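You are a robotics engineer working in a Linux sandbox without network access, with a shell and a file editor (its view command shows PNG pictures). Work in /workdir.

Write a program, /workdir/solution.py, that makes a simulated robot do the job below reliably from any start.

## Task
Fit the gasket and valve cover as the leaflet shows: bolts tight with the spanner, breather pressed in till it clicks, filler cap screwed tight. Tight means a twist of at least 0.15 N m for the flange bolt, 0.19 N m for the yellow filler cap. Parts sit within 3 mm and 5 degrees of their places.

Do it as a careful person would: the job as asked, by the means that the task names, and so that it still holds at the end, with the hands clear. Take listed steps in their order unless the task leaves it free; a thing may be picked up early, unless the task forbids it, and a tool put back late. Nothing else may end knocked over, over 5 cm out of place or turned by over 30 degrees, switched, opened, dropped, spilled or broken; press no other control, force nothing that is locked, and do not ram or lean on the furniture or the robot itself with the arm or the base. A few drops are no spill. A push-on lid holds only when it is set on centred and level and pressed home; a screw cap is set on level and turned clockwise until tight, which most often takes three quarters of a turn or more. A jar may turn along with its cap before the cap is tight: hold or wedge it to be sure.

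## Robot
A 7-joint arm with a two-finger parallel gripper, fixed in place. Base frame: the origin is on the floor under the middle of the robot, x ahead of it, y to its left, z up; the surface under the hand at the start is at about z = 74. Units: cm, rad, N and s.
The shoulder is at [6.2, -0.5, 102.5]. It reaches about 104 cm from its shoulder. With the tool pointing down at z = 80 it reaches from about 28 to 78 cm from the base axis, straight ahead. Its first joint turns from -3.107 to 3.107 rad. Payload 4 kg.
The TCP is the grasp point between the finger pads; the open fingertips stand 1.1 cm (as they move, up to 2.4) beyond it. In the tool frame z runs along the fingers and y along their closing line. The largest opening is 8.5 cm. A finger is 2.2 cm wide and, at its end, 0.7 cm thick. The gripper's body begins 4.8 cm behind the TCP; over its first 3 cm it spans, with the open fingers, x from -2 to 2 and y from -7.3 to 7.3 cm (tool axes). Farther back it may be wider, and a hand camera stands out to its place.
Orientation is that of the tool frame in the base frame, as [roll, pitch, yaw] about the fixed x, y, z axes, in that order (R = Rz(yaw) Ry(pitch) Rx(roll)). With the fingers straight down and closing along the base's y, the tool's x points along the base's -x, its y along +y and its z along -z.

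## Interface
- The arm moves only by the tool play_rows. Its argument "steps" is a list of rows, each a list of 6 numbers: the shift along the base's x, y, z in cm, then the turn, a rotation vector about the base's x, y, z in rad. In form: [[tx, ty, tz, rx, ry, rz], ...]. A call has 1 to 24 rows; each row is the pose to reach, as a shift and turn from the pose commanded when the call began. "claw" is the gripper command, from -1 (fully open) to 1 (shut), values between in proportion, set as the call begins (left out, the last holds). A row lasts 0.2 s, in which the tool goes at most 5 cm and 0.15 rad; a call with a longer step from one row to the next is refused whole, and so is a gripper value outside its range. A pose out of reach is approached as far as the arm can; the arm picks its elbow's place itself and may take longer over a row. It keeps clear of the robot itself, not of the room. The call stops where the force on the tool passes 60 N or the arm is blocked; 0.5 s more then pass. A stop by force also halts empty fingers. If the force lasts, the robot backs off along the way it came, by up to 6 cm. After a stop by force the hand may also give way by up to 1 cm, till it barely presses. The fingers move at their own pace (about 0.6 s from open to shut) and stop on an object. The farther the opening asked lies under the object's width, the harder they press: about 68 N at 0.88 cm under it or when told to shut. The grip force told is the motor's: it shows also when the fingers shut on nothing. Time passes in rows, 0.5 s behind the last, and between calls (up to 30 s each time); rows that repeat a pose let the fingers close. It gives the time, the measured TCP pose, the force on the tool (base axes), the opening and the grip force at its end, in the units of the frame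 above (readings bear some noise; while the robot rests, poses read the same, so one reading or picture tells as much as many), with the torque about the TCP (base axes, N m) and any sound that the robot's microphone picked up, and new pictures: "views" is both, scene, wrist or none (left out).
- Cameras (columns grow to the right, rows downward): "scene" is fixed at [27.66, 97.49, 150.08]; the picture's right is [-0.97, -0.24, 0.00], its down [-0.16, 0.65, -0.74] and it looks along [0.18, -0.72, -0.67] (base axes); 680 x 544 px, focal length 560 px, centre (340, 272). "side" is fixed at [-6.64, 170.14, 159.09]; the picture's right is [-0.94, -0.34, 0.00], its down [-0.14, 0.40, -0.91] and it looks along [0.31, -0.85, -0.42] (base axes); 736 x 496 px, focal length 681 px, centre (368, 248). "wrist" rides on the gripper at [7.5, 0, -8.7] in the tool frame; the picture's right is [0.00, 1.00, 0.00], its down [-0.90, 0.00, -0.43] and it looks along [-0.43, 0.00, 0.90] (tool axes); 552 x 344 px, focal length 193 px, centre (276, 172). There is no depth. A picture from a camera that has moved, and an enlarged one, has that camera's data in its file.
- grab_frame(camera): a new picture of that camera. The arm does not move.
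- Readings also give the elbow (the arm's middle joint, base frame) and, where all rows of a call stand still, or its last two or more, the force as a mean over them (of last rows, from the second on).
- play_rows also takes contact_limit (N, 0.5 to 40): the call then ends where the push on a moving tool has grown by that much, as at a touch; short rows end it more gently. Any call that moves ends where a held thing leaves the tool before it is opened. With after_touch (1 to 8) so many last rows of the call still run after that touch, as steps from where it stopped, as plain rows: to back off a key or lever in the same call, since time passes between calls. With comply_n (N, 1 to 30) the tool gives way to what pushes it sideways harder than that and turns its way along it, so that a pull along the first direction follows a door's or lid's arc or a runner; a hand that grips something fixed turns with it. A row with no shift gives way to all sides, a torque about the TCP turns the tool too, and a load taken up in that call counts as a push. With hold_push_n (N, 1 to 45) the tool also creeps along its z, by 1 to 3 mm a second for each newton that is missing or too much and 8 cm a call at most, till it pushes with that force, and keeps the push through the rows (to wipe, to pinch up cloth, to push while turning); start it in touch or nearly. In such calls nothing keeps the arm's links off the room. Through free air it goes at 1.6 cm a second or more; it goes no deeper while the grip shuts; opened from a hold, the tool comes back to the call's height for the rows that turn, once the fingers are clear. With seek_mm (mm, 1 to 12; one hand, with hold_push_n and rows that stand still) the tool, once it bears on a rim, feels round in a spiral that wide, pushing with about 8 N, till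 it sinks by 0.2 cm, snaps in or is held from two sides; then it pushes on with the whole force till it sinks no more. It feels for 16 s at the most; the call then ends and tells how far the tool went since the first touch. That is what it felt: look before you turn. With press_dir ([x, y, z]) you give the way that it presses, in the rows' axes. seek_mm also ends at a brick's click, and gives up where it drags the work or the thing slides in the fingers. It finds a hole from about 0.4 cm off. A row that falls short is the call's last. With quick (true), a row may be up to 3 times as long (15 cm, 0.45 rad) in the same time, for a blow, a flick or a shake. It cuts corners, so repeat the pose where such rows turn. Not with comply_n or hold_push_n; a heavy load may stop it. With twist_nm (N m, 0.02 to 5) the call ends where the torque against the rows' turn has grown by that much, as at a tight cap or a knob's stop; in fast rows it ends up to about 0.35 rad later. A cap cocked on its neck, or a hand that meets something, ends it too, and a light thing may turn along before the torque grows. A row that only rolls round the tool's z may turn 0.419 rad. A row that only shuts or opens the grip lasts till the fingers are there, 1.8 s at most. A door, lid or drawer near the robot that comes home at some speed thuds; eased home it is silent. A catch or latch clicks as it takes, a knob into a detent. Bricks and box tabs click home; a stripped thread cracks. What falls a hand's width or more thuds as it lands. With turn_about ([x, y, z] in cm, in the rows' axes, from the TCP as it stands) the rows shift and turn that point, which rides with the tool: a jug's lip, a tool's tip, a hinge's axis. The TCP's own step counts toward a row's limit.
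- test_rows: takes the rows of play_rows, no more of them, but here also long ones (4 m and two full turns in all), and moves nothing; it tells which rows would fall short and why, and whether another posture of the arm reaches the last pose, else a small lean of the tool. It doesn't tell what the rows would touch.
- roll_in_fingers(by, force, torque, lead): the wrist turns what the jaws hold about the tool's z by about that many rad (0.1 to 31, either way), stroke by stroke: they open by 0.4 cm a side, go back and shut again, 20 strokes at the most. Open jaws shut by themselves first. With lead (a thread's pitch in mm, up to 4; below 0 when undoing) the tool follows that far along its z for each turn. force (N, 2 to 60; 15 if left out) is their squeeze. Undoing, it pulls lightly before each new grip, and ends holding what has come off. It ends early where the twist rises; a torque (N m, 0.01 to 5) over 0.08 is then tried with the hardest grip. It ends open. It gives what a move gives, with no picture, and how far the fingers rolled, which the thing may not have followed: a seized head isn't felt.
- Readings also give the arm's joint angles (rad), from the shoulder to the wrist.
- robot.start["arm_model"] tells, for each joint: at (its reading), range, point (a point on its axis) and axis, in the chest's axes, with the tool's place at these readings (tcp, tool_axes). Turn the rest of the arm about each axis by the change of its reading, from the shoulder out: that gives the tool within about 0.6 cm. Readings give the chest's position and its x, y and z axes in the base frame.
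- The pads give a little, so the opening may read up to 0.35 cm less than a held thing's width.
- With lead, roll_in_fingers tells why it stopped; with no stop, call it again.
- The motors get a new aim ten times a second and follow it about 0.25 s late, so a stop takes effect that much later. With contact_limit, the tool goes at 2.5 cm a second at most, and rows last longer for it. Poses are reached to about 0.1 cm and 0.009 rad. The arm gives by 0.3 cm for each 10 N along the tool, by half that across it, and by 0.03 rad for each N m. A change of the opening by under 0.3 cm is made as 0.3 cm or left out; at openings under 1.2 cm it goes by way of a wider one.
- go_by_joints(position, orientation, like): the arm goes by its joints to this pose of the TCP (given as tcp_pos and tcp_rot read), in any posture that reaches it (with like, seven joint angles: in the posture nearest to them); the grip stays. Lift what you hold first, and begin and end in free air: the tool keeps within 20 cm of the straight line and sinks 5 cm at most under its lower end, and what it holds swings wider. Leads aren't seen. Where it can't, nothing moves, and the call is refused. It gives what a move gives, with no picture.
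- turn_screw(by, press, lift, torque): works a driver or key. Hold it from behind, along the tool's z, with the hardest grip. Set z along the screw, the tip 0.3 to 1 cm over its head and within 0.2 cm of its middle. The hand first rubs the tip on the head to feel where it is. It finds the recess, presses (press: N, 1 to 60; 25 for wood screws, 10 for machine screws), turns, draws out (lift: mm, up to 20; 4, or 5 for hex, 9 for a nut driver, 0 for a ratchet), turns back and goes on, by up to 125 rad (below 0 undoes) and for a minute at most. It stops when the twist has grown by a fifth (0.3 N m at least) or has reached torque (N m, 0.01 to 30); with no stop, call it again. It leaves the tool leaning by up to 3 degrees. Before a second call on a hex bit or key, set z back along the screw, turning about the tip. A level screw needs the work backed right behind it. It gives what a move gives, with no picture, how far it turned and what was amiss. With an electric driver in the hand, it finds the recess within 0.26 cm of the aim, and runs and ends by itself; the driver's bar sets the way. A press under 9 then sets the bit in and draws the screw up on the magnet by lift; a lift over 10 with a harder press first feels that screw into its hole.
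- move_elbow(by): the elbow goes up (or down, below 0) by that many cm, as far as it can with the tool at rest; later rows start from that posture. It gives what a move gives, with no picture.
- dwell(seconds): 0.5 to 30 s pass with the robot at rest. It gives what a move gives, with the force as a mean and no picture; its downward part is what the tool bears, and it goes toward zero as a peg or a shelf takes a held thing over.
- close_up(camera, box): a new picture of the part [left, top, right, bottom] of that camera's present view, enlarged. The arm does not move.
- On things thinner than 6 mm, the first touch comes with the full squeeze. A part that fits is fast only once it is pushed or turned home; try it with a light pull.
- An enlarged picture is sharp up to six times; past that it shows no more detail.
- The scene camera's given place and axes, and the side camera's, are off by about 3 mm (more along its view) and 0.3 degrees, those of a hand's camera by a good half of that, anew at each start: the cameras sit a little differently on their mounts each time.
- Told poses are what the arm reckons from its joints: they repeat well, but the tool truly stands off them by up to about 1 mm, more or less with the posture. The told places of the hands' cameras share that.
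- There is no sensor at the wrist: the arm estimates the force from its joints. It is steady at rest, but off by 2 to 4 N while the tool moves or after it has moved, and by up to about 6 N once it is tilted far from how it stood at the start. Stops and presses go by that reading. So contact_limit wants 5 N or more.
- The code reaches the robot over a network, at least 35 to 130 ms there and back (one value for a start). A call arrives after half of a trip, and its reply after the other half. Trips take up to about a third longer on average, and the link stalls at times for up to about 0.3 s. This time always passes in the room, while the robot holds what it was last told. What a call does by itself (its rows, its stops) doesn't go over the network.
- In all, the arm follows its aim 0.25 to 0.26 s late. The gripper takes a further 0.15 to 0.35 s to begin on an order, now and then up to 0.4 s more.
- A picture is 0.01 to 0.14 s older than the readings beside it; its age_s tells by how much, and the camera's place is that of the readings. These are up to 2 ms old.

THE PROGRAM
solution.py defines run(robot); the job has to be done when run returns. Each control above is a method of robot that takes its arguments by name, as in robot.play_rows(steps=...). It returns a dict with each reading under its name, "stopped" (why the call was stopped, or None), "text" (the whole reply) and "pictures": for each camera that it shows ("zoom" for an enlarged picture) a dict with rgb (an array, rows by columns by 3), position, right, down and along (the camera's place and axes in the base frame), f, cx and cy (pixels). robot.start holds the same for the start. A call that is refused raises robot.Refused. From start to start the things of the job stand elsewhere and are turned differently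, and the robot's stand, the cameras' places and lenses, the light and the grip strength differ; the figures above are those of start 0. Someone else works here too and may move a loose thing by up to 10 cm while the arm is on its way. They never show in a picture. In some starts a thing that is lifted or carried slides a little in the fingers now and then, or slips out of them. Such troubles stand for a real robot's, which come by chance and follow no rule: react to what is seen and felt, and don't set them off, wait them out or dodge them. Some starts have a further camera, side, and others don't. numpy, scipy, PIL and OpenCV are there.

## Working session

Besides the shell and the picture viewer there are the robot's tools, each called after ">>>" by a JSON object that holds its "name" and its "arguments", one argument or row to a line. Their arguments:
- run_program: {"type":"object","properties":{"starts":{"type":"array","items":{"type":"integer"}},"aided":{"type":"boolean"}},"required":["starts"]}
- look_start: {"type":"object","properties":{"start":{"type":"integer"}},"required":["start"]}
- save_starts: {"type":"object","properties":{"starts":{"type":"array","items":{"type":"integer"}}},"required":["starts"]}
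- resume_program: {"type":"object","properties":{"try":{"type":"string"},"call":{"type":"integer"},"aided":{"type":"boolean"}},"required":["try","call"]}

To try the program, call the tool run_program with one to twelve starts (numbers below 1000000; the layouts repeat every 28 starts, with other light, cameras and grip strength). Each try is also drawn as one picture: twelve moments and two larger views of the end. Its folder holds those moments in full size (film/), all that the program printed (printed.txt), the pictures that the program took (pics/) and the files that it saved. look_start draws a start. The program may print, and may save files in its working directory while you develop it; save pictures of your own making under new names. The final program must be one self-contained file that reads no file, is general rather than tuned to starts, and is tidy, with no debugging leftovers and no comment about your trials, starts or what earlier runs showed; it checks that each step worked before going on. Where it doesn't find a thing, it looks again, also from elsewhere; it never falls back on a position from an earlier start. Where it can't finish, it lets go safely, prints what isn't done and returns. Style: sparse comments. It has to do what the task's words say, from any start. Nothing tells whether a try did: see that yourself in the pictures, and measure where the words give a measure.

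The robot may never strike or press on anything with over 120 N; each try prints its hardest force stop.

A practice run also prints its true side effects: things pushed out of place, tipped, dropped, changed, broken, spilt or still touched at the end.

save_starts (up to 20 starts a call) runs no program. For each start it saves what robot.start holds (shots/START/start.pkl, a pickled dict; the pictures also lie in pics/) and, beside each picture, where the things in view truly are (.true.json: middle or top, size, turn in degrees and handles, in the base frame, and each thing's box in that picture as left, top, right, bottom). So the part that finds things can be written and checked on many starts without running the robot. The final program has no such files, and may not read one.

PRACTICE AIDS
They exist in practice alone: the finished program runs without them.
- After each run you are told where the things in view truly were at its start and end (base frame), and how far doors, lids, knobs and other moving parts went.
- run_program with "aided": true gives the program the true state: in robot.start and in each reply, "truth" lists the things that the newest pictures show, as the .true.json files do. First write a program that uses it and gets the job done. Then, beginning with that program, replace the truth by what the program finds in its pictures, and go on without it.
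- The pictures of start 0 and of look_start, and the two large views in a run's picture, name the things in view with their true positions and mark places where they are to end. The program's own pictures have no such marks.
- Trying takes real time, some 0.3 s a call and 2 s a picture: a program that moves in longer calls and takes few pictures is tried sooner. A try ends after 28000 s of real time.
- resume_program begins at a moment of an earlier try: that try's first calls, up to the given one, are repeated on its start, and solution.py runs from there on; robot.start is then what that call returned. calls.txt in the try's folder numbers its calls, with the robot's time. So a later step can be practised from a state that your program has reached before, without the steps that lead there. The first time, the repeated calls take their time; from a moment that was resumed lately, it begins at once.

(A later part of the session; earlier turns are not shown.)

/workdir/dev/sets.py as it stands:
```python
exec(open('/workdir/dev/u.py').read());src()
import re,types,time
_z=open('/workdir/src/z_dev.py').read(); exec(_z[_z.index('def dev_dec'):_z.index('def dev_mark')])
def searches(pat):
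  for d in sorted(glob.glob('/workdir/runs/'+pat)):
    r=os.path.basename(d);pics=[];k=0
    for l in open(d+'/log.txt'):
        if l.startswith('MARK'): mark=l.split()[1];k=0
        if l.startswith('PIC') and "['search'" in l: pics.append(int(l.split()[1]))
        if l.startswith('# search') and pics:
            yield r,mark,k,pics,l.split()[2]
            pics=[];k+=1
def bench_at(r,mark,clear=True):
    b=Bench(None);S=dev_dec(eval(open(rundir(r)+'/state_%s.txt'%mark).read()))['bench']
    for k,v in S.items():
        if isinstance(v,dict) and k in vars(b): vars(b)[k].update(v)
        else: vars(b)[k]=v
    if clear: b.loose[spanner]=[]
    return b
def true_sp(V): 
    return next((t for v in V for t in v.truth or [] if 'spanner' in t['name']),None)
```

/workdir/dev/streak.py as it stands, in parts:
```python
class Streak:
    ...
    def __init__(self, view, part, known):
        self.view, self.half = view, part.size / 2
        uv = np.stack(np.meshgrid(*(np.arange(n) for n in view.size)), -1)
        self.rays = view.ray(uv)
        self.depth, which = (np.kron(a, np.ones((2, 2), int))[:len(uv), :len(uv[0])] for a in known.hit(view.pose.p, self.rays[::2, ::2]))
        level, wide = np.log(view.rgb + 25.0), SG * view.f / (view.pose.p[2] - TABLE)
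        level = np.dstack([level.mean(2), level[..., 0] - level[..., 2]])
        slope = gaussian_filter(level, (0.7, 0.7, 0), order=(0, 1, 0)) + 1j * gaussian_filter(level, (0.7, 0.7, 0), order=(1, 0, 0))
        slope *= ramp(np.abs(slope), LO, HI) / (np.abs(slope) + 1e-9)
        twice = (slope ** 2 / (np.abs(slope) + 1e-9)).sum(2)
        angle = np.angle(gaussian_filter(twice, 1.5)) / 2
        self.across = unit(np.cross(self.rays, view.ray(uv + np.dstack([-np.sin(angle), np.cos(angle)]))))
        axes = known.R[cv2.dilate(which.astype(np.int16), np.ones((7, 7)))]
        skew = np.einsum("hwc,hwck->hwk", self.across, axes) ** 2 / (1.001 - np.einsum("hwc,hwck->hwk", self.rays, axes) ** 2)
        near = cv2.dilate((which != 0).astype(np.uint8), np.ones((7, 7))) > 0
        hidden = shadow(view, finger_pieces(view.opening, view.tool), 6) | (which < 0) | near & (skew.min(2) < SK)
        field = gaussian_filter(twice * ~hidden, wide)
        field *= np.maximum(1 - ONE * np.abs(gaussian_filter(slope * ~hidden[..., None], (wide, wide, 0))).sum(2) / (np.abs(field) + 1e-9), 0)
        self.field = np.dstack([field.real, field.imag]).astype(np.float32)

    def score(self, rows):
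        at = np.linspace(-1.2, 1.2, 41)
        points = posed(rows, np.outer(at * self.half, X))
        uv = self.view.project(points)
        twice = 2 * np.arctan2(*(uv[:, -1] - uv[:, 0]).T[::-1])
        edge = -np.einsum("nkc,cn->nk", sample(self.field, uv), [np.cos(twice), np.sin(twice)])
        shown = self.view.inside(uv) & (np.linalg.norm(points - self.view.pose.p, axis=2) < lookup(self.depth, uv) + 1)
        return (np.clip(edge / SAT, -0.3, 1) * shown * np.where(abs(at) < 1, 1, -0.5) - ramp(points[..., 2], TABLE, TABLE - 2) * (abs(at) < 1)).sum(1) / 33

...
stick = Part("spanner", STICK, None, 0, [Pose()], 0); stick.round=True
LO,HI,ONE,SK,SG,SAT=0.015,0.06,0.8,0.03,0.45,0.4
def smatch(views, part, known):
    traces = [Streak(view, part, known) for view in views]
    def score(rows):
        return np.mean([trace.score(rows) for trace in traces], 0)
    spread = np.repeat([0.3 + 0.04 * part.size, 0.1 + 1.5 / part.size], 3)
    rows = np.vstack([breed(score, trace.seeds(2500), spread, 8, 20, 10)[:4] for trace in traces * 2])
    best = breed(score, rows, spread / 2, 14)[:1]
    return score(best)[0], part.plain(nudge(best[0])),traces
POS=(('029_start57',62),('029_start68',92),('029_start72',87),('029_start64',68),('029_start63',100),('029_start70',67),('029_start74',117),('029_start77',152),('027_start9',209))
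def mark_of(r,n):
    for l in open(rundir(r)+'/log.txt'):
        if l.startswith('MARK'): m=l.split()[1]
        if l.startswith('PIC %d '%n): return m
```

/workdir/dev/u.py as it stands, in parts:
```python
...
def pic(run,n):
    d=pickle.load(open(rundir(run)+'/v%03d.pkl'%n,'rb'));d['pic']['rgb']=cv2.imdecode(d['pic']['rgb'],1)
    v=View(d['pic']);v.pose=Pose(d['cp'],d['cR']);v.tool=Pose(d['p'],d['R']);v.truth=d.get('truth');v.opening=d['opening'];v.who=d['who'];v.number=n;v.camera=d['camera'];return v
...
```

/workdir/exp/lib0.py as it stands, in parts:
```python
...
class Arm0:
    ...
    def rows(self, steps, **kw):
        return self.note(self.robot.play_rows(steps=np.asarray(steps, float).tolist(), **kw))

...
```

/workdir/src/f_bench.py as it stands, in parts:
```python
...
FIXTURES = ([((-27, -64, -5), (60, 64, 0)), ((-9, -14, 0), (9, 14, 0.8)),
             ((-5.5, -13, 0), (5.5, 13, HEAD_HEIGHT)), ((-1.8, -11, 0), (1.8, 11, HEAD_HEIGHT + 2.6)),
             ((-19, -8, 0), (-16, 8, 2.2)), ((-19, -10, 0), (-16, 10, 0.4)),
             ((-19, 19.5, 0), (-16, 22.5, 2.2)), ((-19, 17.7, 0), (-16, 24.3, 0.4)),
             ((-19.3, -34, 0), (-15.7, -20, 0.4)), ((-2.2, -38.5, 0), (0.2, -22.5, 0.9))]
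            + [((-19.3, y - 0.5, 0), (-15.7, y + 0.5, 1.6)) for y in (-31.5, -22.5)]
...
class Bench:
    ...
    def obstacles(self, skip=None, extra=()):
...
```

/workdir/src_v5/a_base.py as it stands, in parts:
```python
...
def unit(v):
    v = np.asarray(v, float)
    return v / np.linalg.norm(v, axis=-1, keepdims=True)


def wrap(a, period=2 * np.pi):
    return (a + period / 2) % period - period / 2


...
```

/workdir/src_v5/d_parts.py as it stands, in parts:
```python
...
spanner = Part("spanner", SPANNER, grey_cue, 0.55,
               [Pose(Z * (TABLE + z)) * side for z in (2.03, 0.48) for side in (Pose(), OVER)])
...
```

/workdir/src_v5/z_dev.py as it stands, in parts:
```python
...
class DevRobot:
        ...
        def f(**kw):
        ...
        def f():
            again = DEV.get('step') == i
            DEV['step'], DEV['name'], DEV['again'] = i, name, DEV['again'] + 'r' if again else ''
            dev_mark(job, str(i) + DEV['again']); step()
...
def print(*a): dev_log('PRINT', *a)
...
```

View /workdir/dev/v.png

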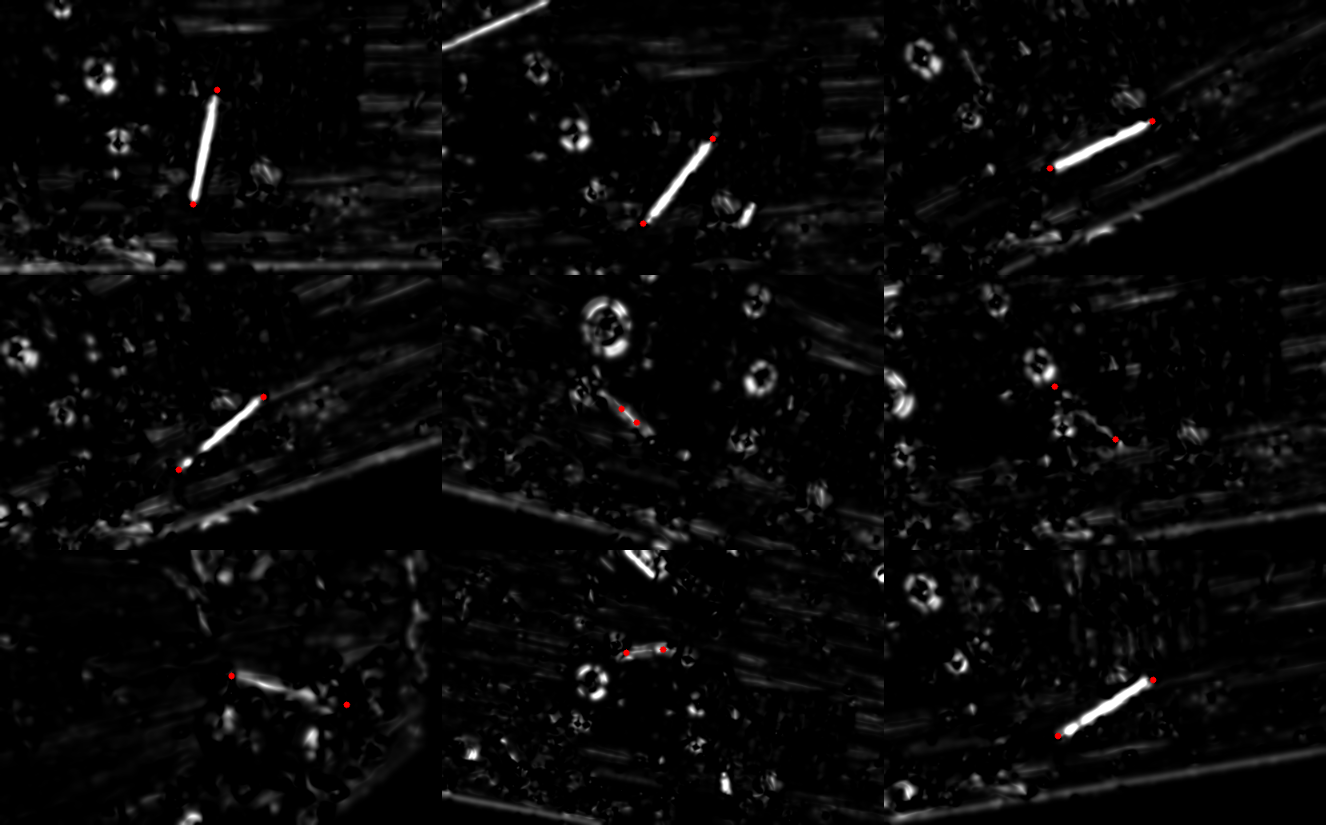

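```bash
cd /workdir && python3 - <<'E'
s=open('dev/streak.py').read()
s=s.replace('''        return (np.clip(edge / SAT, -0.3, 1) * shown * np''','''        sight = unit(rows[:, :3] - self.view.pose.p)
        shown = shown * np.linalg.norm(np.cross(sight, unit(points[:, -1] - points[:, 0])), axis=1, keepdims=True) ** FO
        return (np.clip(edge / SAT, -0.3, 1) * shown * np''')
s=s.replace('| (which < 0) |','| (which < 0) | (cv2.dilate((which == len(FIXTURES)).astype(np.uint8), np.ones((25, 25))) > 0) |')
s=s.replace('LO,HI,ONE,SK,SG,SAT=0.015,0.06,0.8,0.03,0.45,0.4','LO,HI,ONE,SK,SG,SAT,FO=0.015,0.06,0.8,0.03,0.45,0.4,0.5')
open('dev/streak.py','w').write(s)
E
cat > /tmp/t5.py <<'E'
exec(open('/workdir/dev/sets.py').read());exec(open('/workdir/dev/streak.py').read())
P=[([pic(r,n+i) for i in range(3)],bench_at(r,mark_of(r,n)).obstacles()) for r,n in POS[3:8]]
S=[s for s in searches('029*') if len(s[3])==3];rg=np.random.default_rng(0);N=[]
for i in rg.permutation(len(S)):
    r,m,k,pics,name=S[i];V=[pic(r,n) for n in pics];t=true_sp(V)
    b=bench_at(r,m,False)
    if t and not any(np.linalg.norm(p(spanner.shape.middle)-t['centre'])<1 for p in b.loose[spanner]): continue
    N.append((V,b.obstacles(),r,pics[0]))
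    if len(N)==16: break
for cfg in sys.argv[1:]:
    LO,HI,ONE,SK,SG,SAT,FO=eval(cfg);o=[]
    for V,ob in P:
        s,g,T=smatch(V,stick,ob);t=true_sp(V);d=g.p-t['centre'];d-=g.R[:,0]*(d@g.R[:,0])
        o.append('%.2f(%.1f %d %d)'%(s,np.linalg.norm(d),np.degrees(wrap(g.yaw-np.radians(t['yaw']),np.pi)),abs(np.degrees(np.arcsin(g.R[2,0])))))
    n=sorted([(round(float(smatch(V,stick,ob)[0]),2),r[9:],p) for V,ob,r,p in N])[::-1]
    print(cfg,*o,'neg',n[:3],n[8][0],flush=True)
E
export OMP_NUM_THREADS=1 OPENBLAS_NUM_THREADS=1
python3 /tmp/t5.py 0.015,0.06,0.8,0.03,0.45,0.4,0.5 0.015,0.04,0.6,0.03,0.45,0.3,0.5 0.02,0.04,0.5,0.015,0.45,0.25,0.5 & python3 /tmp/t5.py 0.015,0.06,0.5,0.015,0.45,0.25,1 0.025,0.05,0.7,0.015,0.5,0.15,0.5 0.02,0.05,0.3,0.015,0.35,0.3,0.5; wait
```

```text
Traceback (most recent call last):
  File "/tmp/t5.py", line 6, in <module>
    b=bench_at(r,m,False)
  File "<string>", line 14, in bench_at
  File "<string>", line 1
    {'step': 20, 'n': 1419, 'arm': {'correction': {'scene': ('POSE', [0.0, 0.0, 0.0], [[1.0, 0.0, 0.0], [0.0, 1.0, 0.0], [0.0, 0.0, 1.0]]), 'wrist': ('POSE', [-0.05334480101713264, -0.1597014276375568, 0.14947539700698062], [[0.9999976010316719, -0.0020947848279114995, 0.0006401620309776283], [0.0020945184126122856, 0.9999977197342712, 0.0004165559711266827], [-0.0006410331663663929, -0.0004152141406611436, 0.999999708336806]]), 'side': ('POSE', [0.0, 0.0, 0.0], [[1.0, 0.0, 0.0], [0.0, 1.0, 0.0], [0.0, 0.0, 1.0]])}, 'gain': {'scene': ('ARR', [1.0467105263157894, 1.0099180327868853, 0.9134375]), 'wrist': ('ARR', [1.0174999999999998, 1.01903007518797, 0.9456764705882352]), 'side': ('ARR', [1.0, 1.0, 1.0])}, 'aim': ('POSE', [8.577022501138725, -72.47328009545934, 103.3151875834781], [[-0.01680306827591376, -0.8536555963766661, -0.52056678694603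], [-0.9176646375022488, 0.21989028801704444, -0.3309680865486091], [0.3970003400179669, 0.4721444524831141, -0.78706438492352]])}, 'bench': {'head': ('POSE', [29.63295427086792, -58.04624211185054, 81.8], [[0.7078308318737655, 0.7063819883383871, 0.0], [-0.7063819883383871, 0.7078308318737655, 0.0], [0.0, 0.0, 1.0]]), 'leaflet': ('POSE', [39.823759005323566, -80.13746750430836, 74.0], [[0.7613534680469533, 0.6483370240028536, 0.0], [-0.6483370240028536, 0.7613534680469533, 0.0], [0.0, 0.0, 1.0]]), 'loose': {('PART', 0): [], ('PART', 1): [], ('PART', 2): [('POSE', [25.545153458560772, -41.91174910051431, 74.65666834625786], [[-0.8410025707048313, 0.5354176202988349, -0.07773447074109406], [-0.533145050928791, -0.8445874566162129, -0.049278624135555595], [-0.09203820260088796, 2.9878338381319363e-07, 0.9957554766416847]]), ('POSE', [13.379866135323264, -38.1455247023023, 74.68317184722547], [[0.3816867183094745, 0.9236043752912267, 0.035639963651029484], [-0.9196041050885845, 0.383347046346909, -0.08586810794075378], [-0.09297063498959288, 5.944865539443304e-08, 0.9956688510893714]]), ('POSE', [0.2926478191155856, -72.42324968347293, 74.65735206562569], [[-0.7551863284637101, -0.65200944028648, -0.06765573943733556], [0.6494085724055093, -0.7582108478367354, 0.05817917418576368], [-0.08923068635699284, -1.0021664165365941e-07, 0.9960109861905391]]), ('POSE', [52.3390543101494, -32.03494552339225, 74.67018053309978], [[-0.8621858451076794, -0.5005816992165326, -0.07780444013965962], [0.4985558393569496, -0.8656892990036835, 0.04499013929294638], [-0.08987571161912758, 3.308275647819261e-09, 0.9959529890817919]])], ('PART', 3): [('POSE', [18.291102582618702, -61.76486351828406, 76.03], [[-0.6956230108807333, -0.7184070063224768, 8.064743179064384e-20], [-0.7184070063224768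, 0.6956230108807333, 8.311285622867828e-20], [-1.1580906755216142e-19, -1.2246474762188614e-22, -1.0]])], ('PART', 4): [('POSE', [36.144354056039205, -62.56458097681941, 75.81267886207004], [[-0.8776051391881625, 0.4792127487140473, -0.012820340886757589], [-0.4791616241433472, -0.8776987760444511, -0.00699974845134772], [-0.014606766200457002, 1.474429840625533e-10, 0.9998933154997911]])], ('PART', 5): []}, 'fitted': {('PART', 0): [('POSE', [29.57270163748823, -58.03056403361847, 81.8], [[0.7067975856280797, 0.7074158416026016, 0.0], [-0.7074158416026016, 0.7067975856280798, 0.0], [0.0, 0.0, 1.0]])], ('PART', 1): [('POSE', [29.612920206602798, -58.0704601962439, 82.1], [[0.7087315012427338, 0.7054783194019649, 0.0], [-0.7054783194019649, 0.7087315012427337, 0.0], [0.0, 0.0, 1.0]])], ('PART', 2): [], ('PART', 3): [], ('PART', 4): [], ('PART', 5): []}, 'lost': {('PART', 5): ('ARR', [54.5918524091816, -22.233995053291032, 76.41701663617606])}, 'doubtful': [(np.float64(0.304776704643168), <<run_path>.Pose object at 0x7fbaa2afc050>), (np.float64(0.14019374330111728), <<run_path>.Pose object at 0x7fbaa21c44d0>), (np.float64(0.3077864727110602), <<run_path>.Pose object at 0x7fbaa21c5c10>), (np.float64(0.1388909604056978), <<run_path>.Pose object at 0x7fbaa21c7050>), (np.float64(0.2874848109108916), <<run_path>.Pose object at 0x7fbaa21c66f0>), (np.float64(0.14057406338941575), <<run_path>.Pose object at 0x7fbaa215d730>), (np.float64(0.3071892227036048), <<run_path>.Pose object at 0x7fbaa215c290>), (np.float64(0.18156589187305328), <<run_path>.Pose object at 0x7fbaa2aff2f0>), (np.float64(0.312594950006706), <<run_path>.Pose object at 0x7fbaa2afc1d0>), (np.float64(0.14748264436861147), <<run_path>.Pose object at 0x7fbaa2afffb0>), (np.float64(0.33029570822660137), <<run_path>.Pose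 object at 0x7fbaa2afd910>), (np.float64(0.23400336979568115), <<run_path>.Pose object at 0x7fbaa2affb30>), (np.float64(0.09789652705628742), <<run_path>.Pose object at 0x7fbaa2afe210>), (np.float64(0.17569574651802372), <<run_path>.Pose object at 0x7fbaa2afedb0>), (np.float64(0.12708701330772826), <<run_path>.Pose object at 0x7fbaa2aff350>)]}, 'hand': {'part': None, 'width': 4.8, 'held': ('POSE', [-1.0398481349366375, 7.210171185566444e-17, 0.30831583053457856], [[-0.35355339059327373, -0.6123724356957945, 0.7071067811865476], [0.8660254037844389, -0.5000000000000002, -6.798699777552592e-17], [0.35355339059327384, 0.6123724356957946, 0.7071067811865475]]), 'gripped': ('POSE', [-1.0398481349366375, 7.210171185566444e-17, 0.30831583053457856], [[-0.35355339059327373, -0.6123724356957945, 0.7071067811865476], [0.8660254037844389, -0.5000000000000002, -6.798699777552592e-17], [0.35355339059327384, 0.6123724356957946, 0.7071067811865475]]), 'planned': ('POSE', [-1.0960155108391487, 7.210171185566444e-17, 0.2912457070246257], [[-0.35355339059327373, -0.6123724356957945, 0.7071067811865476], [0.8660254037844389, -0.5000000000000002, -6.798699777552592e-17], [0.35355339059327384, 0.6123724356957946, 0.7071067811865475]]), 'likeness': ('LIKE', {'pads': ('POSE', [0.0, 0.0, 1.6054677217729352], [[1.0, 0.0, 0.0], [0.0, 1.0, 0.0], [0.0, 0.0, 1.0]]), 'points': ('ARR', [[-0.6893554059113605, 1.4625241011513062, -1.5327961209850542], [0.18786964900268543, -0.15186671490793202, -2.2186125806381938], [1.0026289407365212, 1.70950037035416, -1.6737575751215985], [1.2107322317926865, 0.9852395663810469, -1.9431530776883932], [1.4735834663356648, -2.184138449967371, -0.7187854504243631], [0.6393073783602112, -2.0629547375363373, -1.6408853671096182], [1.1364889850033677, -1.75426875105763, -1.4750732308284142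], [1.2818980738193453, 1.1957587414722717, 1.1680212414689777], [2.0801537385849045, -0.780883561517765, 0.4137997719380593], [0.8820032257546977, -1.187086790742324, -1.8911782247525792], [0.22944447189212624, -1.0768443808972705, -1.6855341957171106], [1.668341600866917, -1.4305981301639186, -0.6555828684806926], [1.271229061686693, -0.8965281401662608, -1.9636541023658083], [1.9420685408903822, -0.43339249393268275, 0.5078199731441089], [-0.6344047474805272, 1.229721571573858, -1.7666351490893817], [1.0260479850068904, -0.899391166882733, -2.0455768206415], [1.2761833657580866, 1.2705177368976557, -1.6164435107887982], [2.068096445734959, 0.6929494270336072, -1.4372818770338824], [0.8641014091895372, -0.9288004190347792, -1.9485019575566014], [1.3277024044545733, -2.192523798514241, -0.9557098267946316], [1.7192203240580213, 0.8437513456845629, -1.6050209319255515], [0.45509269549056697, -0.2720614972338957, -1.9756643817281514], [2.283674505066326, -0.03208730948818328, -1.6260993894046294], [-0.7295762287548158, 1.1976961368039447, -1.7680713677222286], [1.2350227448831248, -2.162424786548634, -1.072371625186122], [-0.2539844637995756, -1.4905432791973787, -1.5550445362891594], [-0.38865161907456525, -0.8244047637680083, -2.063527706758336], [1.2779901345571183, 1.7338921611666471, -1.387446396139552], [1.0741759585606125, -1.01976450867015, -1.9749867962205911], [2.09947938816984, -1.8194935367554699, 0.008611542935639704], [0.6405714126269544, -2.320734349928177, -1.476675438209412], [1.4351578190239564, -1.9714985252838382, -0.31183269545861947], [0.22814290310733298, 1.085944530490746, -1.7156904417253713], [1.8815629667034024, 0.37243913558897646, -1.9288369796170883], [1.1604705941350808, -1.8914056494606122, -1.3616256574200207], [0.10340913419102904, -0.7569699757074702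, -2.076715116608142], [0.8177304179543263, -1.3121332697322146, -1.8638615070296396], [1.5851312541357814, -1.9885056141992727, -0.12127567713183396], [1.0369257595535295, 2.1053975285828734, -1.3792959893960273], [1.3817960808391128, 2.1962729803750882, -0.9203549511854305], [1.7270709165625249, -0.9884856382327136, -1.4004118189892125], [1.3393422371813664, 2.2421544103965836, -0.8890526454716223], [1.4052832596561906, -1.5867542203484675, -1.2895424503730482], [2.0945797528426375, -1.8699347425903703, 0.09866211219082288], [0.8867038467043074, -1.3618758362818717, -1.8435084153263261], [0.44975961743683257, 0.31096284813353137, -1.996276430850088], [1.833976436213245, -0.002248593386653397, -2.0826519307808837], [1.9868033983840192, -0.47834479580765077, -1.6755205800639885], [1.185510770084278, 0.7884023990127176, -2.121178657088336], [0.8272350460528095, 1.1416061906213493, -1.9083119087788134], [-0.1473101102755976, -1.4285622101913553, -1.5693490801417909], [1.159961159045487, -1.7000291034912678, -1.4782890815782537], [0.5930951239441171, -2.1420091180478558, -1.6106970108080674], [1.2746667722252845, -2.042491184991036, -1.1299690849331512], [0.4208017671802651, -0.5681793228913072, -1.8839050299986297], [1.247384176824884, 1.8830466278125932, -1.344820241427783], [1.4021657643430387, -0.035689499407297376, -2.394325912047208], [1.715057020794557, -0.9879877088840523, -1.4129573378809397], [0.07089724836383837, 0.5681304342264184, -2.1659795029240883], [2.2638258214829534, -1.2374310925222254, 0.14235142869002004], [1.679106328571038, 0.6590762997694455, -1.864508366608547], [1.2016006249761375, -1.796760185691472, -1.3893763096285596], [1.773761190810557, 1.2479449510273248, -1.1322879958832885], [1.6352030564594067, -1.1562412389150332, -1.2922908868067395],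 [0.4574520835121483, 0.41551036821534737, -1.9547076238559242], [1.9013950719606285, -1.6759781560413174, -0.32937596105837486], [1.660619357257474, 0.2204417536930805, -2.2197639871444608], [2.019792469167278, -0.2942739220791566, -1.7858436326485219], [1.282615982834077, -0.8071630403231431, -2.058597938518872], [0.3430896917997863, -0.11764552243591808, -2.122966968631488], [0.026126957333893586, -0.06694021628051416, -2.236030703505321], [0.25006007009883646, 0.3240777866669582, -2.1913989549550337], [2.2848088029799456, -0.03190405095934423, -1.5967270544217627], [-0.30420591730910473, 1.1849069338003453, -1.864012972841408], [2.162395298940755, -0.17968527817500757, -1.7079940722300364], [0.7347367163767302, 0.6913058864260648, -1.819502894783426], [0.2961507145589408, 1.0702649759801055, -1.6634659365268334], [-0.26624520651362715, -0.46601080104441195, -2.1900391632885174], [0.5656192403058284, -0.11740968121958772, -1.9009303811119764], [0.7259502524365118, 1.9661254106542465, 1.1064840208989466], [1.3402353761724441, 0.9881190434897533, 0.9766380576293585], [1.2940427881093903, -1.9429128773199764, -1.1889869367387718], [0.9977140375436413, -1.9367445380983206, -1.488954932232474], [2.3048946752464907, -1.3348479584221167, 0.18777043689193817], [1.631671811632355, -0.38965865124324495, -2.0986802276773346], [-0.019184926841180783, 0.48318533420015086, -2.1893167425140234], [0.14978326526660268, 0.9458285933066719, -1.933836135652129], [2.058094616924688, -1.4328632932102714, -0.2687596115575559], [0.626711877076346, -0.10010106164919463, -1.8439690533312358], [-0.03467322034966358, 1.0367976607420921, -1.9798759340892502], [0.31371415126421454, 1.032073222001113, -1.6840683285877986], [2.072154863078328, -0.7623151662390484, 0.4292325334250364], [1.8139525852590808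, -0.21616744934696186, 0.45346960692873495], [1.0968917904632605, 2.2590044059960555, -1.103647634211427], [1.444192329075225, -1.0704427547205029, -1.5844935180513033], [1.733992623210053, 0.9387744572167875, -1.4773245123047332], [2.03478985235434, 0.7654017776190081, -1.3842718120612858], [1.2438976263136219, -1.650185001317606, -1.4191274049940716], [1.3637317161811708, 1.914368252206419, -1.2083264055019498], [1.0322696722917968, 1.1828130074798615, -1.9008685756456885], [1.0970272456274195, 1.606009508957083, -1.630416179105893], [0.447037457560306, -0.6575759053869952, -1.8108999806032102], [0.5910231808557143, 0.3138451144472896, -1.8543904623800245], [0.7251437975297961, 1.917633773790147, 1.0666513999577631], [1.3324329572189377, -0.1631488444195064, -2.380898500749595], [0.2749764351324835, 0.7833980269622458, -1.9486500438407433], [0.7139291607354359, -2.077103844453429, -1.624886072206138], [2.0420764706118923, -0.5304965536999475, -1.5790719849864274], [1.940391032605902, -1.4991172408577391, -0.3979518112100777], [1.5812193010254347, -0.6138498868414253, -0.11879042193244516], [1.9370966974659822, -0.21170691226592808, -1.9232910787637252], [2.0037734307067687, -0.13061649695915634, -1.878960491191691], [0.501436106973923, 0.7015922366935285, -1.7742147616037443], [1.0504710767388445, -2.001354606847258, -1.3866159085418417], [0.5280693102890126, -1.6176413962687946, -1.6135518848329298], [0.6061049817714022, 2.2569132764500104, -1.5285608446065595], [0.8533591822626718, -2.0031703758957953, -1.5816298582380028], [1.8683229738211047, -0.877015210553644, -0.0453763534007976], [1.2054481809207758, 1.727470052936841, -1.4628489022349243], [2.3123549861354142, -1.3521171931073468, 0.17308415900298257], [1.4758739775782388, 0.12084810868340412, 0.3676705135546996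], [1.6273541362489965, 0.6928899737636165, -1.8758294304899437], [0.2954000900763347, 0.9150325537748962, -1.8191997161003712], [-0.06584197606896325, -0.7784295460794013, -2.0885972120962037], [-0.3358974449961636, 0.4727749835281969, -2.191653480863323], [1.3016883590621582, 1.1494349918403906, 1.132301175582441], [0.4997221574539594, -0.014671511552563743, -1.9774515765237055], [1.1839586079438504, 1.0595310495529056, -1.8814468785296299], [1.056016031350925, 1.9434054189489665, -1.4913922350949491], [1.3939157390855783, 0.20078825525947863, 0.35051678890759774], [1.0107176738326267, 1.8982279571939067, -1.5731096125943367], [1.30036743392915, 0.6139167921852042, 0.5898784609751573], [-0.3566451544990379, -0.8053065458471735, -2.0725496346450285], [2.2046394333362116, -0.11417668395456104, -1.6837697918793424], [1.9562450495059025, 0.22551664557231632, -1.9242307873089572], [1.7017328870495163, 0.8057426670883387, -1.6676180983911735], [-0.8744910496981895, 1.5320886156878295, -1.3640848171943105], [1.1225873757056455, 0.9090169019112082, 0.6504985648418256], [1.627875325674399, 0.9330437487649377, -1.5897514796577639], [-0.3116351958014256, -0.46672549045499423, -2.1906465439708853], [1.4715710776319924, 1.637163350666814, -1.2421222807106176], [1.3185609546880812, -0.7376129493791801, -2.1054926598632875], ...
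< truncated lines 5-14 >
...83118844032288, 0.055866606533527374], [0.5213269591331482, 0.48113545775413513], [-0.17023949325084686, -1.0480984449386597], [-1.5501030683517456, 0.13705909252166748], [-0.19701258838176727, -0.5561029314994812], [-0.5911381244659424, -0.01628025434911251], [-0.6208985447883606, -0.13069963455200195], [-1.1412220001220703, -0.47437357902526855], [-0.09195119142532349, 0.7397631406784058], [-1.5594701766967773, -0.6481310725212097], [-1.1528548002243042, -0.5630319118499756], [1.201934814453125, -0.18892425298690796], [-1.481691837310791, -0.2749324440956116], [2.0027220249176025, 0.4818553030490875], [0.3801719844341278, 0.4187256395816803], [0.708788275718689, -0.8234984278678894], [-1.0429109334945679, -0.1816590428352356], [0.14938299357891083, 0.9699622392654419], [-0.9649003744125366, 0.5382392406463623], [-1.5210729837417603, -0.7654778361320496], [-0.7313321232795715, -0.3621959090232849], [-0.34254494309425354, 0.4519191384315491], [-0.41902151703834534, 0.40770864486694336], [-1.2860153913497925, 0.19130204617977142], [0.6155347228050232, 0.5402361154556274], [-0.7551685571670532, 0.16774433851242065], [-1.4151209592819214, -0.058754924684762955], [-0.8926935195922852, -0.27718815207481384], [-1.4156277179718018, 0.4500122666358948], [-1.4522510766983032, -0.2837890684604645], [-0.312737375497818, -0.8759665489196777], [-1.268707036972046, 0.05124479532241821], [-0.6125286221504211, -0.11447867751121521], [0.6096898317337036, 1.7561861276626587], [-0.170123890042305, 0.5405002236366272], [-1.3058987855911255, -0.7059834599494934], [0.19465529918670654, -0.5398735404014587], [-2.3753275871276855, -0.08659690618515015], [-0.5520058870315552, -0.29700738191604614], [-1.161133050918579, -0.7500603795051575], [0.9065491557121277, 1.1291465759277344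], [-1.767804741859436, 0.09623876959085464], [-0.9777346253395081, 0.11392442137002945], [0.3191688358783722, 0.580791711807251], [0.6812494397163391, -0.23293070495128632], [1.7203809022903442, 0.36420679092407227], [0.2650231122970581, -1.809390902519226], [-0.827942430973053, 0.4723608195781708], [0.3829265534877777, -0.41079533100128174], [1.6035466194152832, -0.5254131555557251], [-1.0219841003417969, -1.0107827186584473], [-0.7049828171730042, -0.2120155245065689], [0.6310155391693115, 0.21770411729812622], [-0.605190098285675, 0.04105323180556297], [-0.7839788794517517, -0.4439651072025299], [0.27071112394332886, 1.1036089658737183], [0.5480592250823975, -0.5299379825592041], [0.5648908019065857, -0.5838434100151062], [-0.5793188214302063, -0.3991858661174774], [-1.488533854484558, 0.0532756932079792], [-0.8861910700798035, -0.4343329071998596], [-0.5821722745895386, 0.13970057666301727], [-0.43475306034088135, 1.2965043783187866], [-0.8440178036689758, 0.41558223962783813], [-0.9146617650985718, -0.1505863517522812], [0.6973972320556641, -0.36979940533638], [-0.964113175868988, 0.34590718150138855], [-0.11336597800254822, 0.9593898057937622], [-0.6690004467964172, 0.08044279366731644], [0.6057122945785522, -0.542578935623169], [0.23702126741409302, -0.556583046913147], [-1.941110610961914, -0.03447830304503441], [-1.02164626121521, -0.5596250295639038], [-1.382894515991211, -0.5112696290016174], [1.2106157541275024, 0.5525525212287903], [1.0127884149551392, 0.9449794888496399], [-1.1026601791381836, 0.7107555270195007], [0.5526843667030334, -0.15862663090229034], [-1.7938443422317505, 0.09864702820777893], [-0.4015955328941345, -0.47058406472206116], [-0.7196706533432007, -0.13319270312786102], [-0.495843768119812, 0.44791701436042786], [0.4063892364501953, -0.4641343355178833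], [-2.376312255859375, -0.020420726388692856], [-1.0208226442337036, 0.4579797387123108], [-0.7646402716636658, 0.7147328853607178], [0.5685905814170837, 0.22591431438922882], [-0.5682463049888611, 0.14924964308738708], [1.2614778280258179, 0.9468114972114563], [-1.6622401475906372, -0.2154187560081482], [0.07383793592453003, 0.6868899464607239], [-0.029608285054564476, -0.6018330454826355], [-1.5384355783462524, -0.05730515345931053], [-1.1832290887832642, 0.646022379398346], [1.1282005310058594, 0.38035836815834045], [-1.8265726566314697, -0.479636549949646], [-0.6565914750099182, -0.05802101269364357], [0.4404231011867523, -0.4039232134819031], [-0.6188726425170898, -0.04171040281653404], [-0.45317763090133667, -0.31534257531166077], [-0.7302685976028442, 0.3428117334842682], [-1.9086246490478516, 0.057179585099220276], [-1.159677505493164, 0.7220346927642822], [0.9123203754425049, 0.3996502161026001], [-0.6378924250602722, 0.0423545241355896], [0.7079514861106873, 0.28821030259132385], [0.35187071561813354, -1.142724871635437], [-0.8414666652679443, 0.10222978889942169], [-0.7567955851554871, -0.08122257888317108], [-1.037105679512024, 0.492419570684433], [-1.5023788213729858, 0.11346009373664856], [-1.844899296760559, -0.5500421524047852], [-0.13916043937206268, -0.9020748734474182], [-0.5790053606033325, 0.4597403109073639], [-1.3318003416061401, 0.31381508708000183], [-1.4626716375350952, 0.40390104055404663], [-1.6594675779342651, -0.4910167455673218], [-1.2733640670776367, -0.822654128074646], [0.4238327443599701, 0.8450713157653809], [-0.6834349036216736, 0.3099666237831116], [-1.1488096714019775, -0.5800132155418396], [0.16748560965061188, 1.2388159036636353], [0.7710798978805542, -0.7571280598640442], [-1.3177783489227295, -0.02643611654639244], [-1.8242757320404053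, 0.5803440809249878], [-1.81337308883667, -0.7829195261001587], [0.2651386559009552, -1.147761583328247], [-1.3091989755630493, -0.1917921006679535], [-0.28968942165374756, 0.47787609696388245], [-0.3119928240776062, 0.785165548324585], [0.1466148942708969, 0.9274358153343201], [-0.8512718081474304, 0.18601612746715546], [0.24278190732002258, 0.6256216764450073], [0.3837282657623291, -0.40624600648880005], [-0.41893529891967773, -0.4891365170478821], [-0.7005716562271118, 0.9408800005912781], [0.8390579223632812, -0.9505248665809631], [-1.3490290641784668, 0.40373051166534424], [-0.9427960515022278, -0.5765474438667297], [0.9770153164863586, -0.6333622336387634], [-0.6452813744544983, 0.45555293560028076], [0.14003360271453857, -1.025646686553955], [-1.9877333641052246, -0.13811048865318298], [-1.1497663259506226, 0.7247615456581116], [-1.4455056190490723, 0.374270498752594], [-1.1707061529159546, 0.496015340089798], [-1.284103274345398, -0.03188888356089592], [-1.3610056638717651, -0.3391277492046356], [-1.4744222164154053, 0.2702115774154663], [-0.6732327938079834, -1.0894027948379517], [-0.6605935096740723, -0.8093490600585938], [-0.6751834750175476, -0.02443188801407814], [-0.6886752843856812, -0.1753731369972229], [1.1338175535202026, 0.3112770617008209], [-0.5531947016716003, 0.1343814730644226], [1.2713587284088135, -0.9842568635940552], [-0.929372251033783, -0.2591293752193451], [0.612417459487915, -0.6467821598052979], [-0.8795093297958374, -0.5054861903190613], [-0.124107725918293, -0.7353478670120239], [-0.8242827653884888, 0.19314177334308624], [-0.4768015742301941, -0.39947953820228577], [2.177778482437134, 0.038682617247104645], [-1.1793227195739746, -0.514980673789978], [-0.8078386783599854, -0.006094988435506821], [0.635282576084137, 0.7311649918556213],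 [-0.642635703086853, -0.4397555887699127], [-0.2046099156141281, -0.5802270770072937], [-0.7470163106918335, 0.21673628687858582], [-1.3506971597671509, -0.04109727591276169], [0.2536519765853882, 0.7532941102981567], [-0.16678284108638763, 0.8098799586296082], [0.5373116135597229, 0.7812342643737793], [-1.1733015775680542, -1.0267794132232666], [0.2695547938346863, 1.5171914100646973], [-1.4498014450073242, -0.042450912296772], [0.4583490192890167, 1.2323862314224243], [0.2866417169570923, 0.7861529588699341], [-0.7025182247161865, -0.39330416917800903], [-0.16065670549869537, 1.0921006202697754], [-2.3583426475524902, -0.08306332677602768], [-0.6615615487098694, 0.2174788862466812], [-0.6517844200134277, -0.1751343458890915], [-1.384648084640503, 0.4224972426891327], [0.5575681328773499, 0.8454000353813171], [-1.3454667329788208, -0.14159664511680603], [0.6399735808372498, 0.46368566155433655], [-0.7164255976676941, -0.49558743834495544], [0.8376347422599792, 0.42122137546539307], [0.3522687256336212, 0.6366544961929321], [-1.1870880126953125, 0.4286510646343231], [-0.40520089864730835, 0.9043986797332764], [-0.550717830657959, 0.5748304724693298], [-1.138310432434082, -0.3126998841762543], [-1.6485003232955933, -0.1812027543783188], [-1.778072476387024, -0.7329140901565552], [0.5350503325462341, 0.7403266429901123], [0.10759297013282776, 0.6083536744117737], [-0.5548025965690613, 1.2366769313812256], [0.5439528226852417, -0.3584362864494324], [-0.8570128679275513, -0.013798191212117672], [-0.9697623252868652, 0.5606022477149963], [-0.3470183312892914, 0.9889618158340454], [-0.4638128876686096, -0.3176957964897156], [0.8117152452468872, -0.5801292657852173], [-1.075951337814331, -0.381465882062912], [-0.5388550162315369, 0.7694494724273682], [-0.15039072930812836, -1.1709452867507935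], [-0.29398593306541443, -0.8853225111961365], [-0.03657117858529091, -1.0891140699386597], [-0.9511289000511169, -0.9722982048988342], [0.5784080028533936, 0.35452112555503845], [-0.5747330188751221, -0.43007180094718933], [-0.663602888584137, 0.5341176390647888], [0.7129374742507935, -0.17105627059936523], [-0.6218538284301758, -0.008531798608601093], [-0.02400858886539936, 0.9018672108650208], [0.5179470777511597, -0.20978765189647675], [-0.5662059187889099, 0.35566332936286926], [-0.9904682040214539, -0.894395649433136], [-1.8901416063308716, -0.7005132436752319], [-0.5872622728347778, 0.5093369483947754], [-0.8845081329345703, -0.0929185003042221], [0.45586591958999634, 0.5141125321388245], [-2.101191282272339, -0.08304960280656815], [-0.014015769585967064, 0.6492677330970764], [-1.6220725774765015, -1.1847636699676514], [0.00875152088701725, 0.671631395816803], [-1.5773626565933228, -1.0387603044509888], [0.08019720017910004, 0.5619683861732483], [0.32511237263679504, 1.8857940435409546], [-0.2345619797706604, 0.9483494758605957], [-1.3500032424926758, 0.08398658782243729], [0.39840537309646606, 0.9202869534492493], [-0.34607890248298645, -0.9543582797050476], [-0.6729999780654907, 0.4187590479850769], [0.4332674443721771, 0.5640270113945007], [-0.5947654247283936, -0.027861233800649643], [-0.650821328163147, -0.8570060133934021], [-0.9435756206512451, -0.14684529602527618], [-0.7736440300941467, -0.18685004115104675], [-1.1700252294540405, 0.037418216466903687], [0.042501624673604965, 0.5888065099716187], [-1.0434987545013428, -0.68572598695755], [0.6600597500801086, 0.5335720777511597], [-0.5325856804847717, 0.7736468315124512]]), 'gain': 0.05616095689921011, 'best': ('ARR', [0.04946384125457928, -0.0026401933390366302, 0.024174799935570174, 0.001244765282629148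, 0.0006794833139786579, 0.0015064480362783626])}), 'origin': ('POSE', [44.64730245614795, -21.225981095539215, 77.33521280379871], [[-0.2422173459962099, -0.9701087218063057, 0.014826502415840576], [-0.9697609420292554, 0.24254503244266654, 0.027122362579921094], [-0.029907735004235773, -0.007808656268529186, -0.999522161972508]]), 'blocked': []}, 'job': {'spanner_way': ('ARR', [-0.711872296403964, -0.7023089303237905, 0.0]), 'corners': {}, 'jaw_height': 0.88, 'cap_turns': 0.0}}
                                                                                                                                                                                                                                                                                                                                                                                                                                                                                                                                                                                                                                                                                                                                                                                                                                                                                                                                                                                                                                                                                                                                                                                                                                                                                                                                                                                                                                                                                                                                                                                                                                                                                                                                                                                                                                                                                                                                                                                           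                                                                                                                                                                                                                                                                                                                                                                                                                                                                                                                                                                                                                                                                                                                                                                                                                                                                                                                                                                                                                                                                                                                                                                                                                                                                                                                                                                                                                                                                                                                                                                                                                                                                                                                                                                                                            ^^
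SyntaxError: invalid syntax
```

```bash
cd /workdir && sed -i -E "s/, 'doubtful': \[[^]]*\]//" runs/029*/state_*.txt; export OMP_NUM_THREADS=1 OPENBLAS_NUM_THREADS=1
(python3 /tmp/t5.py 0.015,0.06,0.8,0.03,0.45,0.4,0.5 0.015,0.04,0.6,0.03,0.45,0.3,0.5 0.02,0.04,0.5,0.015,0.45,0.25,0.5 & python3 /tmp/t5.py 0.015,0.06,0.5,0.015,0.45,0.25,1 0.025,0.05,0.7,0.015,0.5,0.15,0.5 0.02,0.05,0.3,0.015,0.35,0.3,0.5; wait) 2>&1 | cut -c1-260
```

```text
0.015,0.06,0.8,0.03,0.45,0.4,0.5 0.90(0.4 0 4) 0.32(18.8 35 0) 0.39(0.2 -3 58) 0.53(0.3 2 57) 0.39(0.3 5 57) neg [(0.5, '57', 177), (0.39, '58', 222), (0.35, '66', 505)] 0.28
0.015,0.06,0.5,0.015,0.45,0.25,1 0.93(0.6 0 1) 0.83(19.6 30 5) 0.87(23.7 51 20) 0.64(0.3 -7 52) 0.63(38.4 -53 32) neg [(0.9, '57', 177), (0.89, '70', 259), (0.89, '66', 505)] 0.69
0.015,0.04,0.6,0.03,0.45,0.3,0.5 0.93(0.6 0 2) 0.77(20.1 30 2) 0.81(20.3 44 0) 0.67(0.4 -2 57) 0.61(37.8 -48 26) neg [(0.86, '57', 177), (0.82, '70', 259), (0.82, '58', 255)] 0.61
0.025,0.05,0.7,0.015,0.5,0.15,0.5 0.96(0.3 -1 1) 0.83(19.5 30 5) 0.85(20.3 44 3) 0.72(0.6 -2 56) 0.62(35.4 -51 23) neg [(0.9, '57', 177), (0.87, '70', 259), (0.87, '66', 505)] 0.69
0.02,0.04,0.5,0.015,0.45,0.25,0.5 0.95(0.6 -1 1) 0.87(19.6 30 5) 0.88(20.4 46 8) 0.73(0.5 0 56) 0.63(38.3 -53 36) neg [(0.92, '66', 505), (0.91, '70', 259), (0.91, '57', 177)] 0.74
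0.02,0.05,0.3,0.015,0.35,0.3,0.5 0.95(0.7 0 1) 0.88(19.6 28 7) 0.90(20.2 45 9) 0.74(0.5 0 55) 0.74(23.6 -37 0) neg [(0.93, '66', 505), (0.92, '70', 259), (0.92, '57', 177)] 0.79
```

```bash
cd /workdir && python3 - <<'E'
s=open('dev/streak.py').read()
s=s.replace('| (which < 0) | (cv2.dilate((which == len(FIXTURES)).astype(np.uint8), np.ones((25, 25))) > 0) |','| (cv2.dilate(np.isin(which, (-1, len(FIXTURES))).astype(np.uint8), np.ones((int(12 * wide),) * 2)) > 0) |')
open('dev/streak.py','w').write(s)
E
export OMP_NUM_THREADS=1 OPENBLAS_NUM_THREADS=1
(python3 /tmp/t5.py 0.015,0.06,1,0.03,0.45,0.25,0.5 0.025,0.05,0.6,0.03,0.45,0.3,0.5 0.03,0.06,0.3,0.02,0.4,0.3,0.7 & python3 /tmp/t5.py 0.025,0.05,1,0.015,0.5,0.2,0.7 0.03,0.06,0.7,0.02,0.5,0.15,0.7 0.035,0.06,0,0.03,0.35,0.3,0.7; wait) 2>&1 | cut -c1-260
```

```text
0.015,0.06,1,0.03,0.45,0.25,0.5 0.91(0.7 0 0) 0.37(0.6 -3 64) 0.43(0.2 -3 59) 0.55(0.4 0 55) 0.41(0.3 5 57) neg [(0.44, '56', 308), (0.4, '57', 263), (0.36, '57', 177)] 0.3
0.025,0.05,1,0.015,0.5,0.2,0.7 0.93(0.6 0 2) 0.57(1.1 4 56) 0.48(0.2 -3 61) 0.55(0.5 -5 53) 0.44(0.3 -4 27) neg [(0.45, '56', 308), (0.37, '57', 177), (0.36, '64', 297)] 0.27
0.025,0.05,0.6,0.03,0.45,0.3,0.5 0.93(0.8 0 1) 0.49(1.3 4 51) 0.51(0.2 -3 59) 0.59(0.4 1 56) 0.51(0.7 8 56) neg [(0.43, '56', 308), (0.36, '70', 259), (0.36, '57', 177)] 0.29
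0.03,0.06,0.7,0.02,0.5,0.15,0.7 0.95(0.3 -1 1) 0.70(1.3 3 50) 0.58(0.2 -4 60) 0.65(0.6 -6 52) 0.52(1.1 -4 23) neg [(0.45, '56', 308), (0.4, '70', 259), (0.4, '57', 177)] 0.29
0.03,0.06,0.3,0.02,0.4,0.3,0.7 0.94(0.6 -1 1) 0.65(1.3 2 47) 0.56(0.3 -4 59) 0.62(0.4 -6 48) 0.50(1.4 2 47) neg [(0.41, '58', 255), (0.4, '58', 219), (0.38, '70', 259)] 0.3
0.035,0.06,0,0.03,0.35,0.3,0.7 0.95(0.5 0 0) 0.62(1.3 3 48) 0.58(0.4 -4 58) 0.68(0.4 -5 48) 0.63(23.6 -40 0) neg [(0.57, '58', 255), (0.57, '58', 219), (0.42, '70', 259)] 0.33
```

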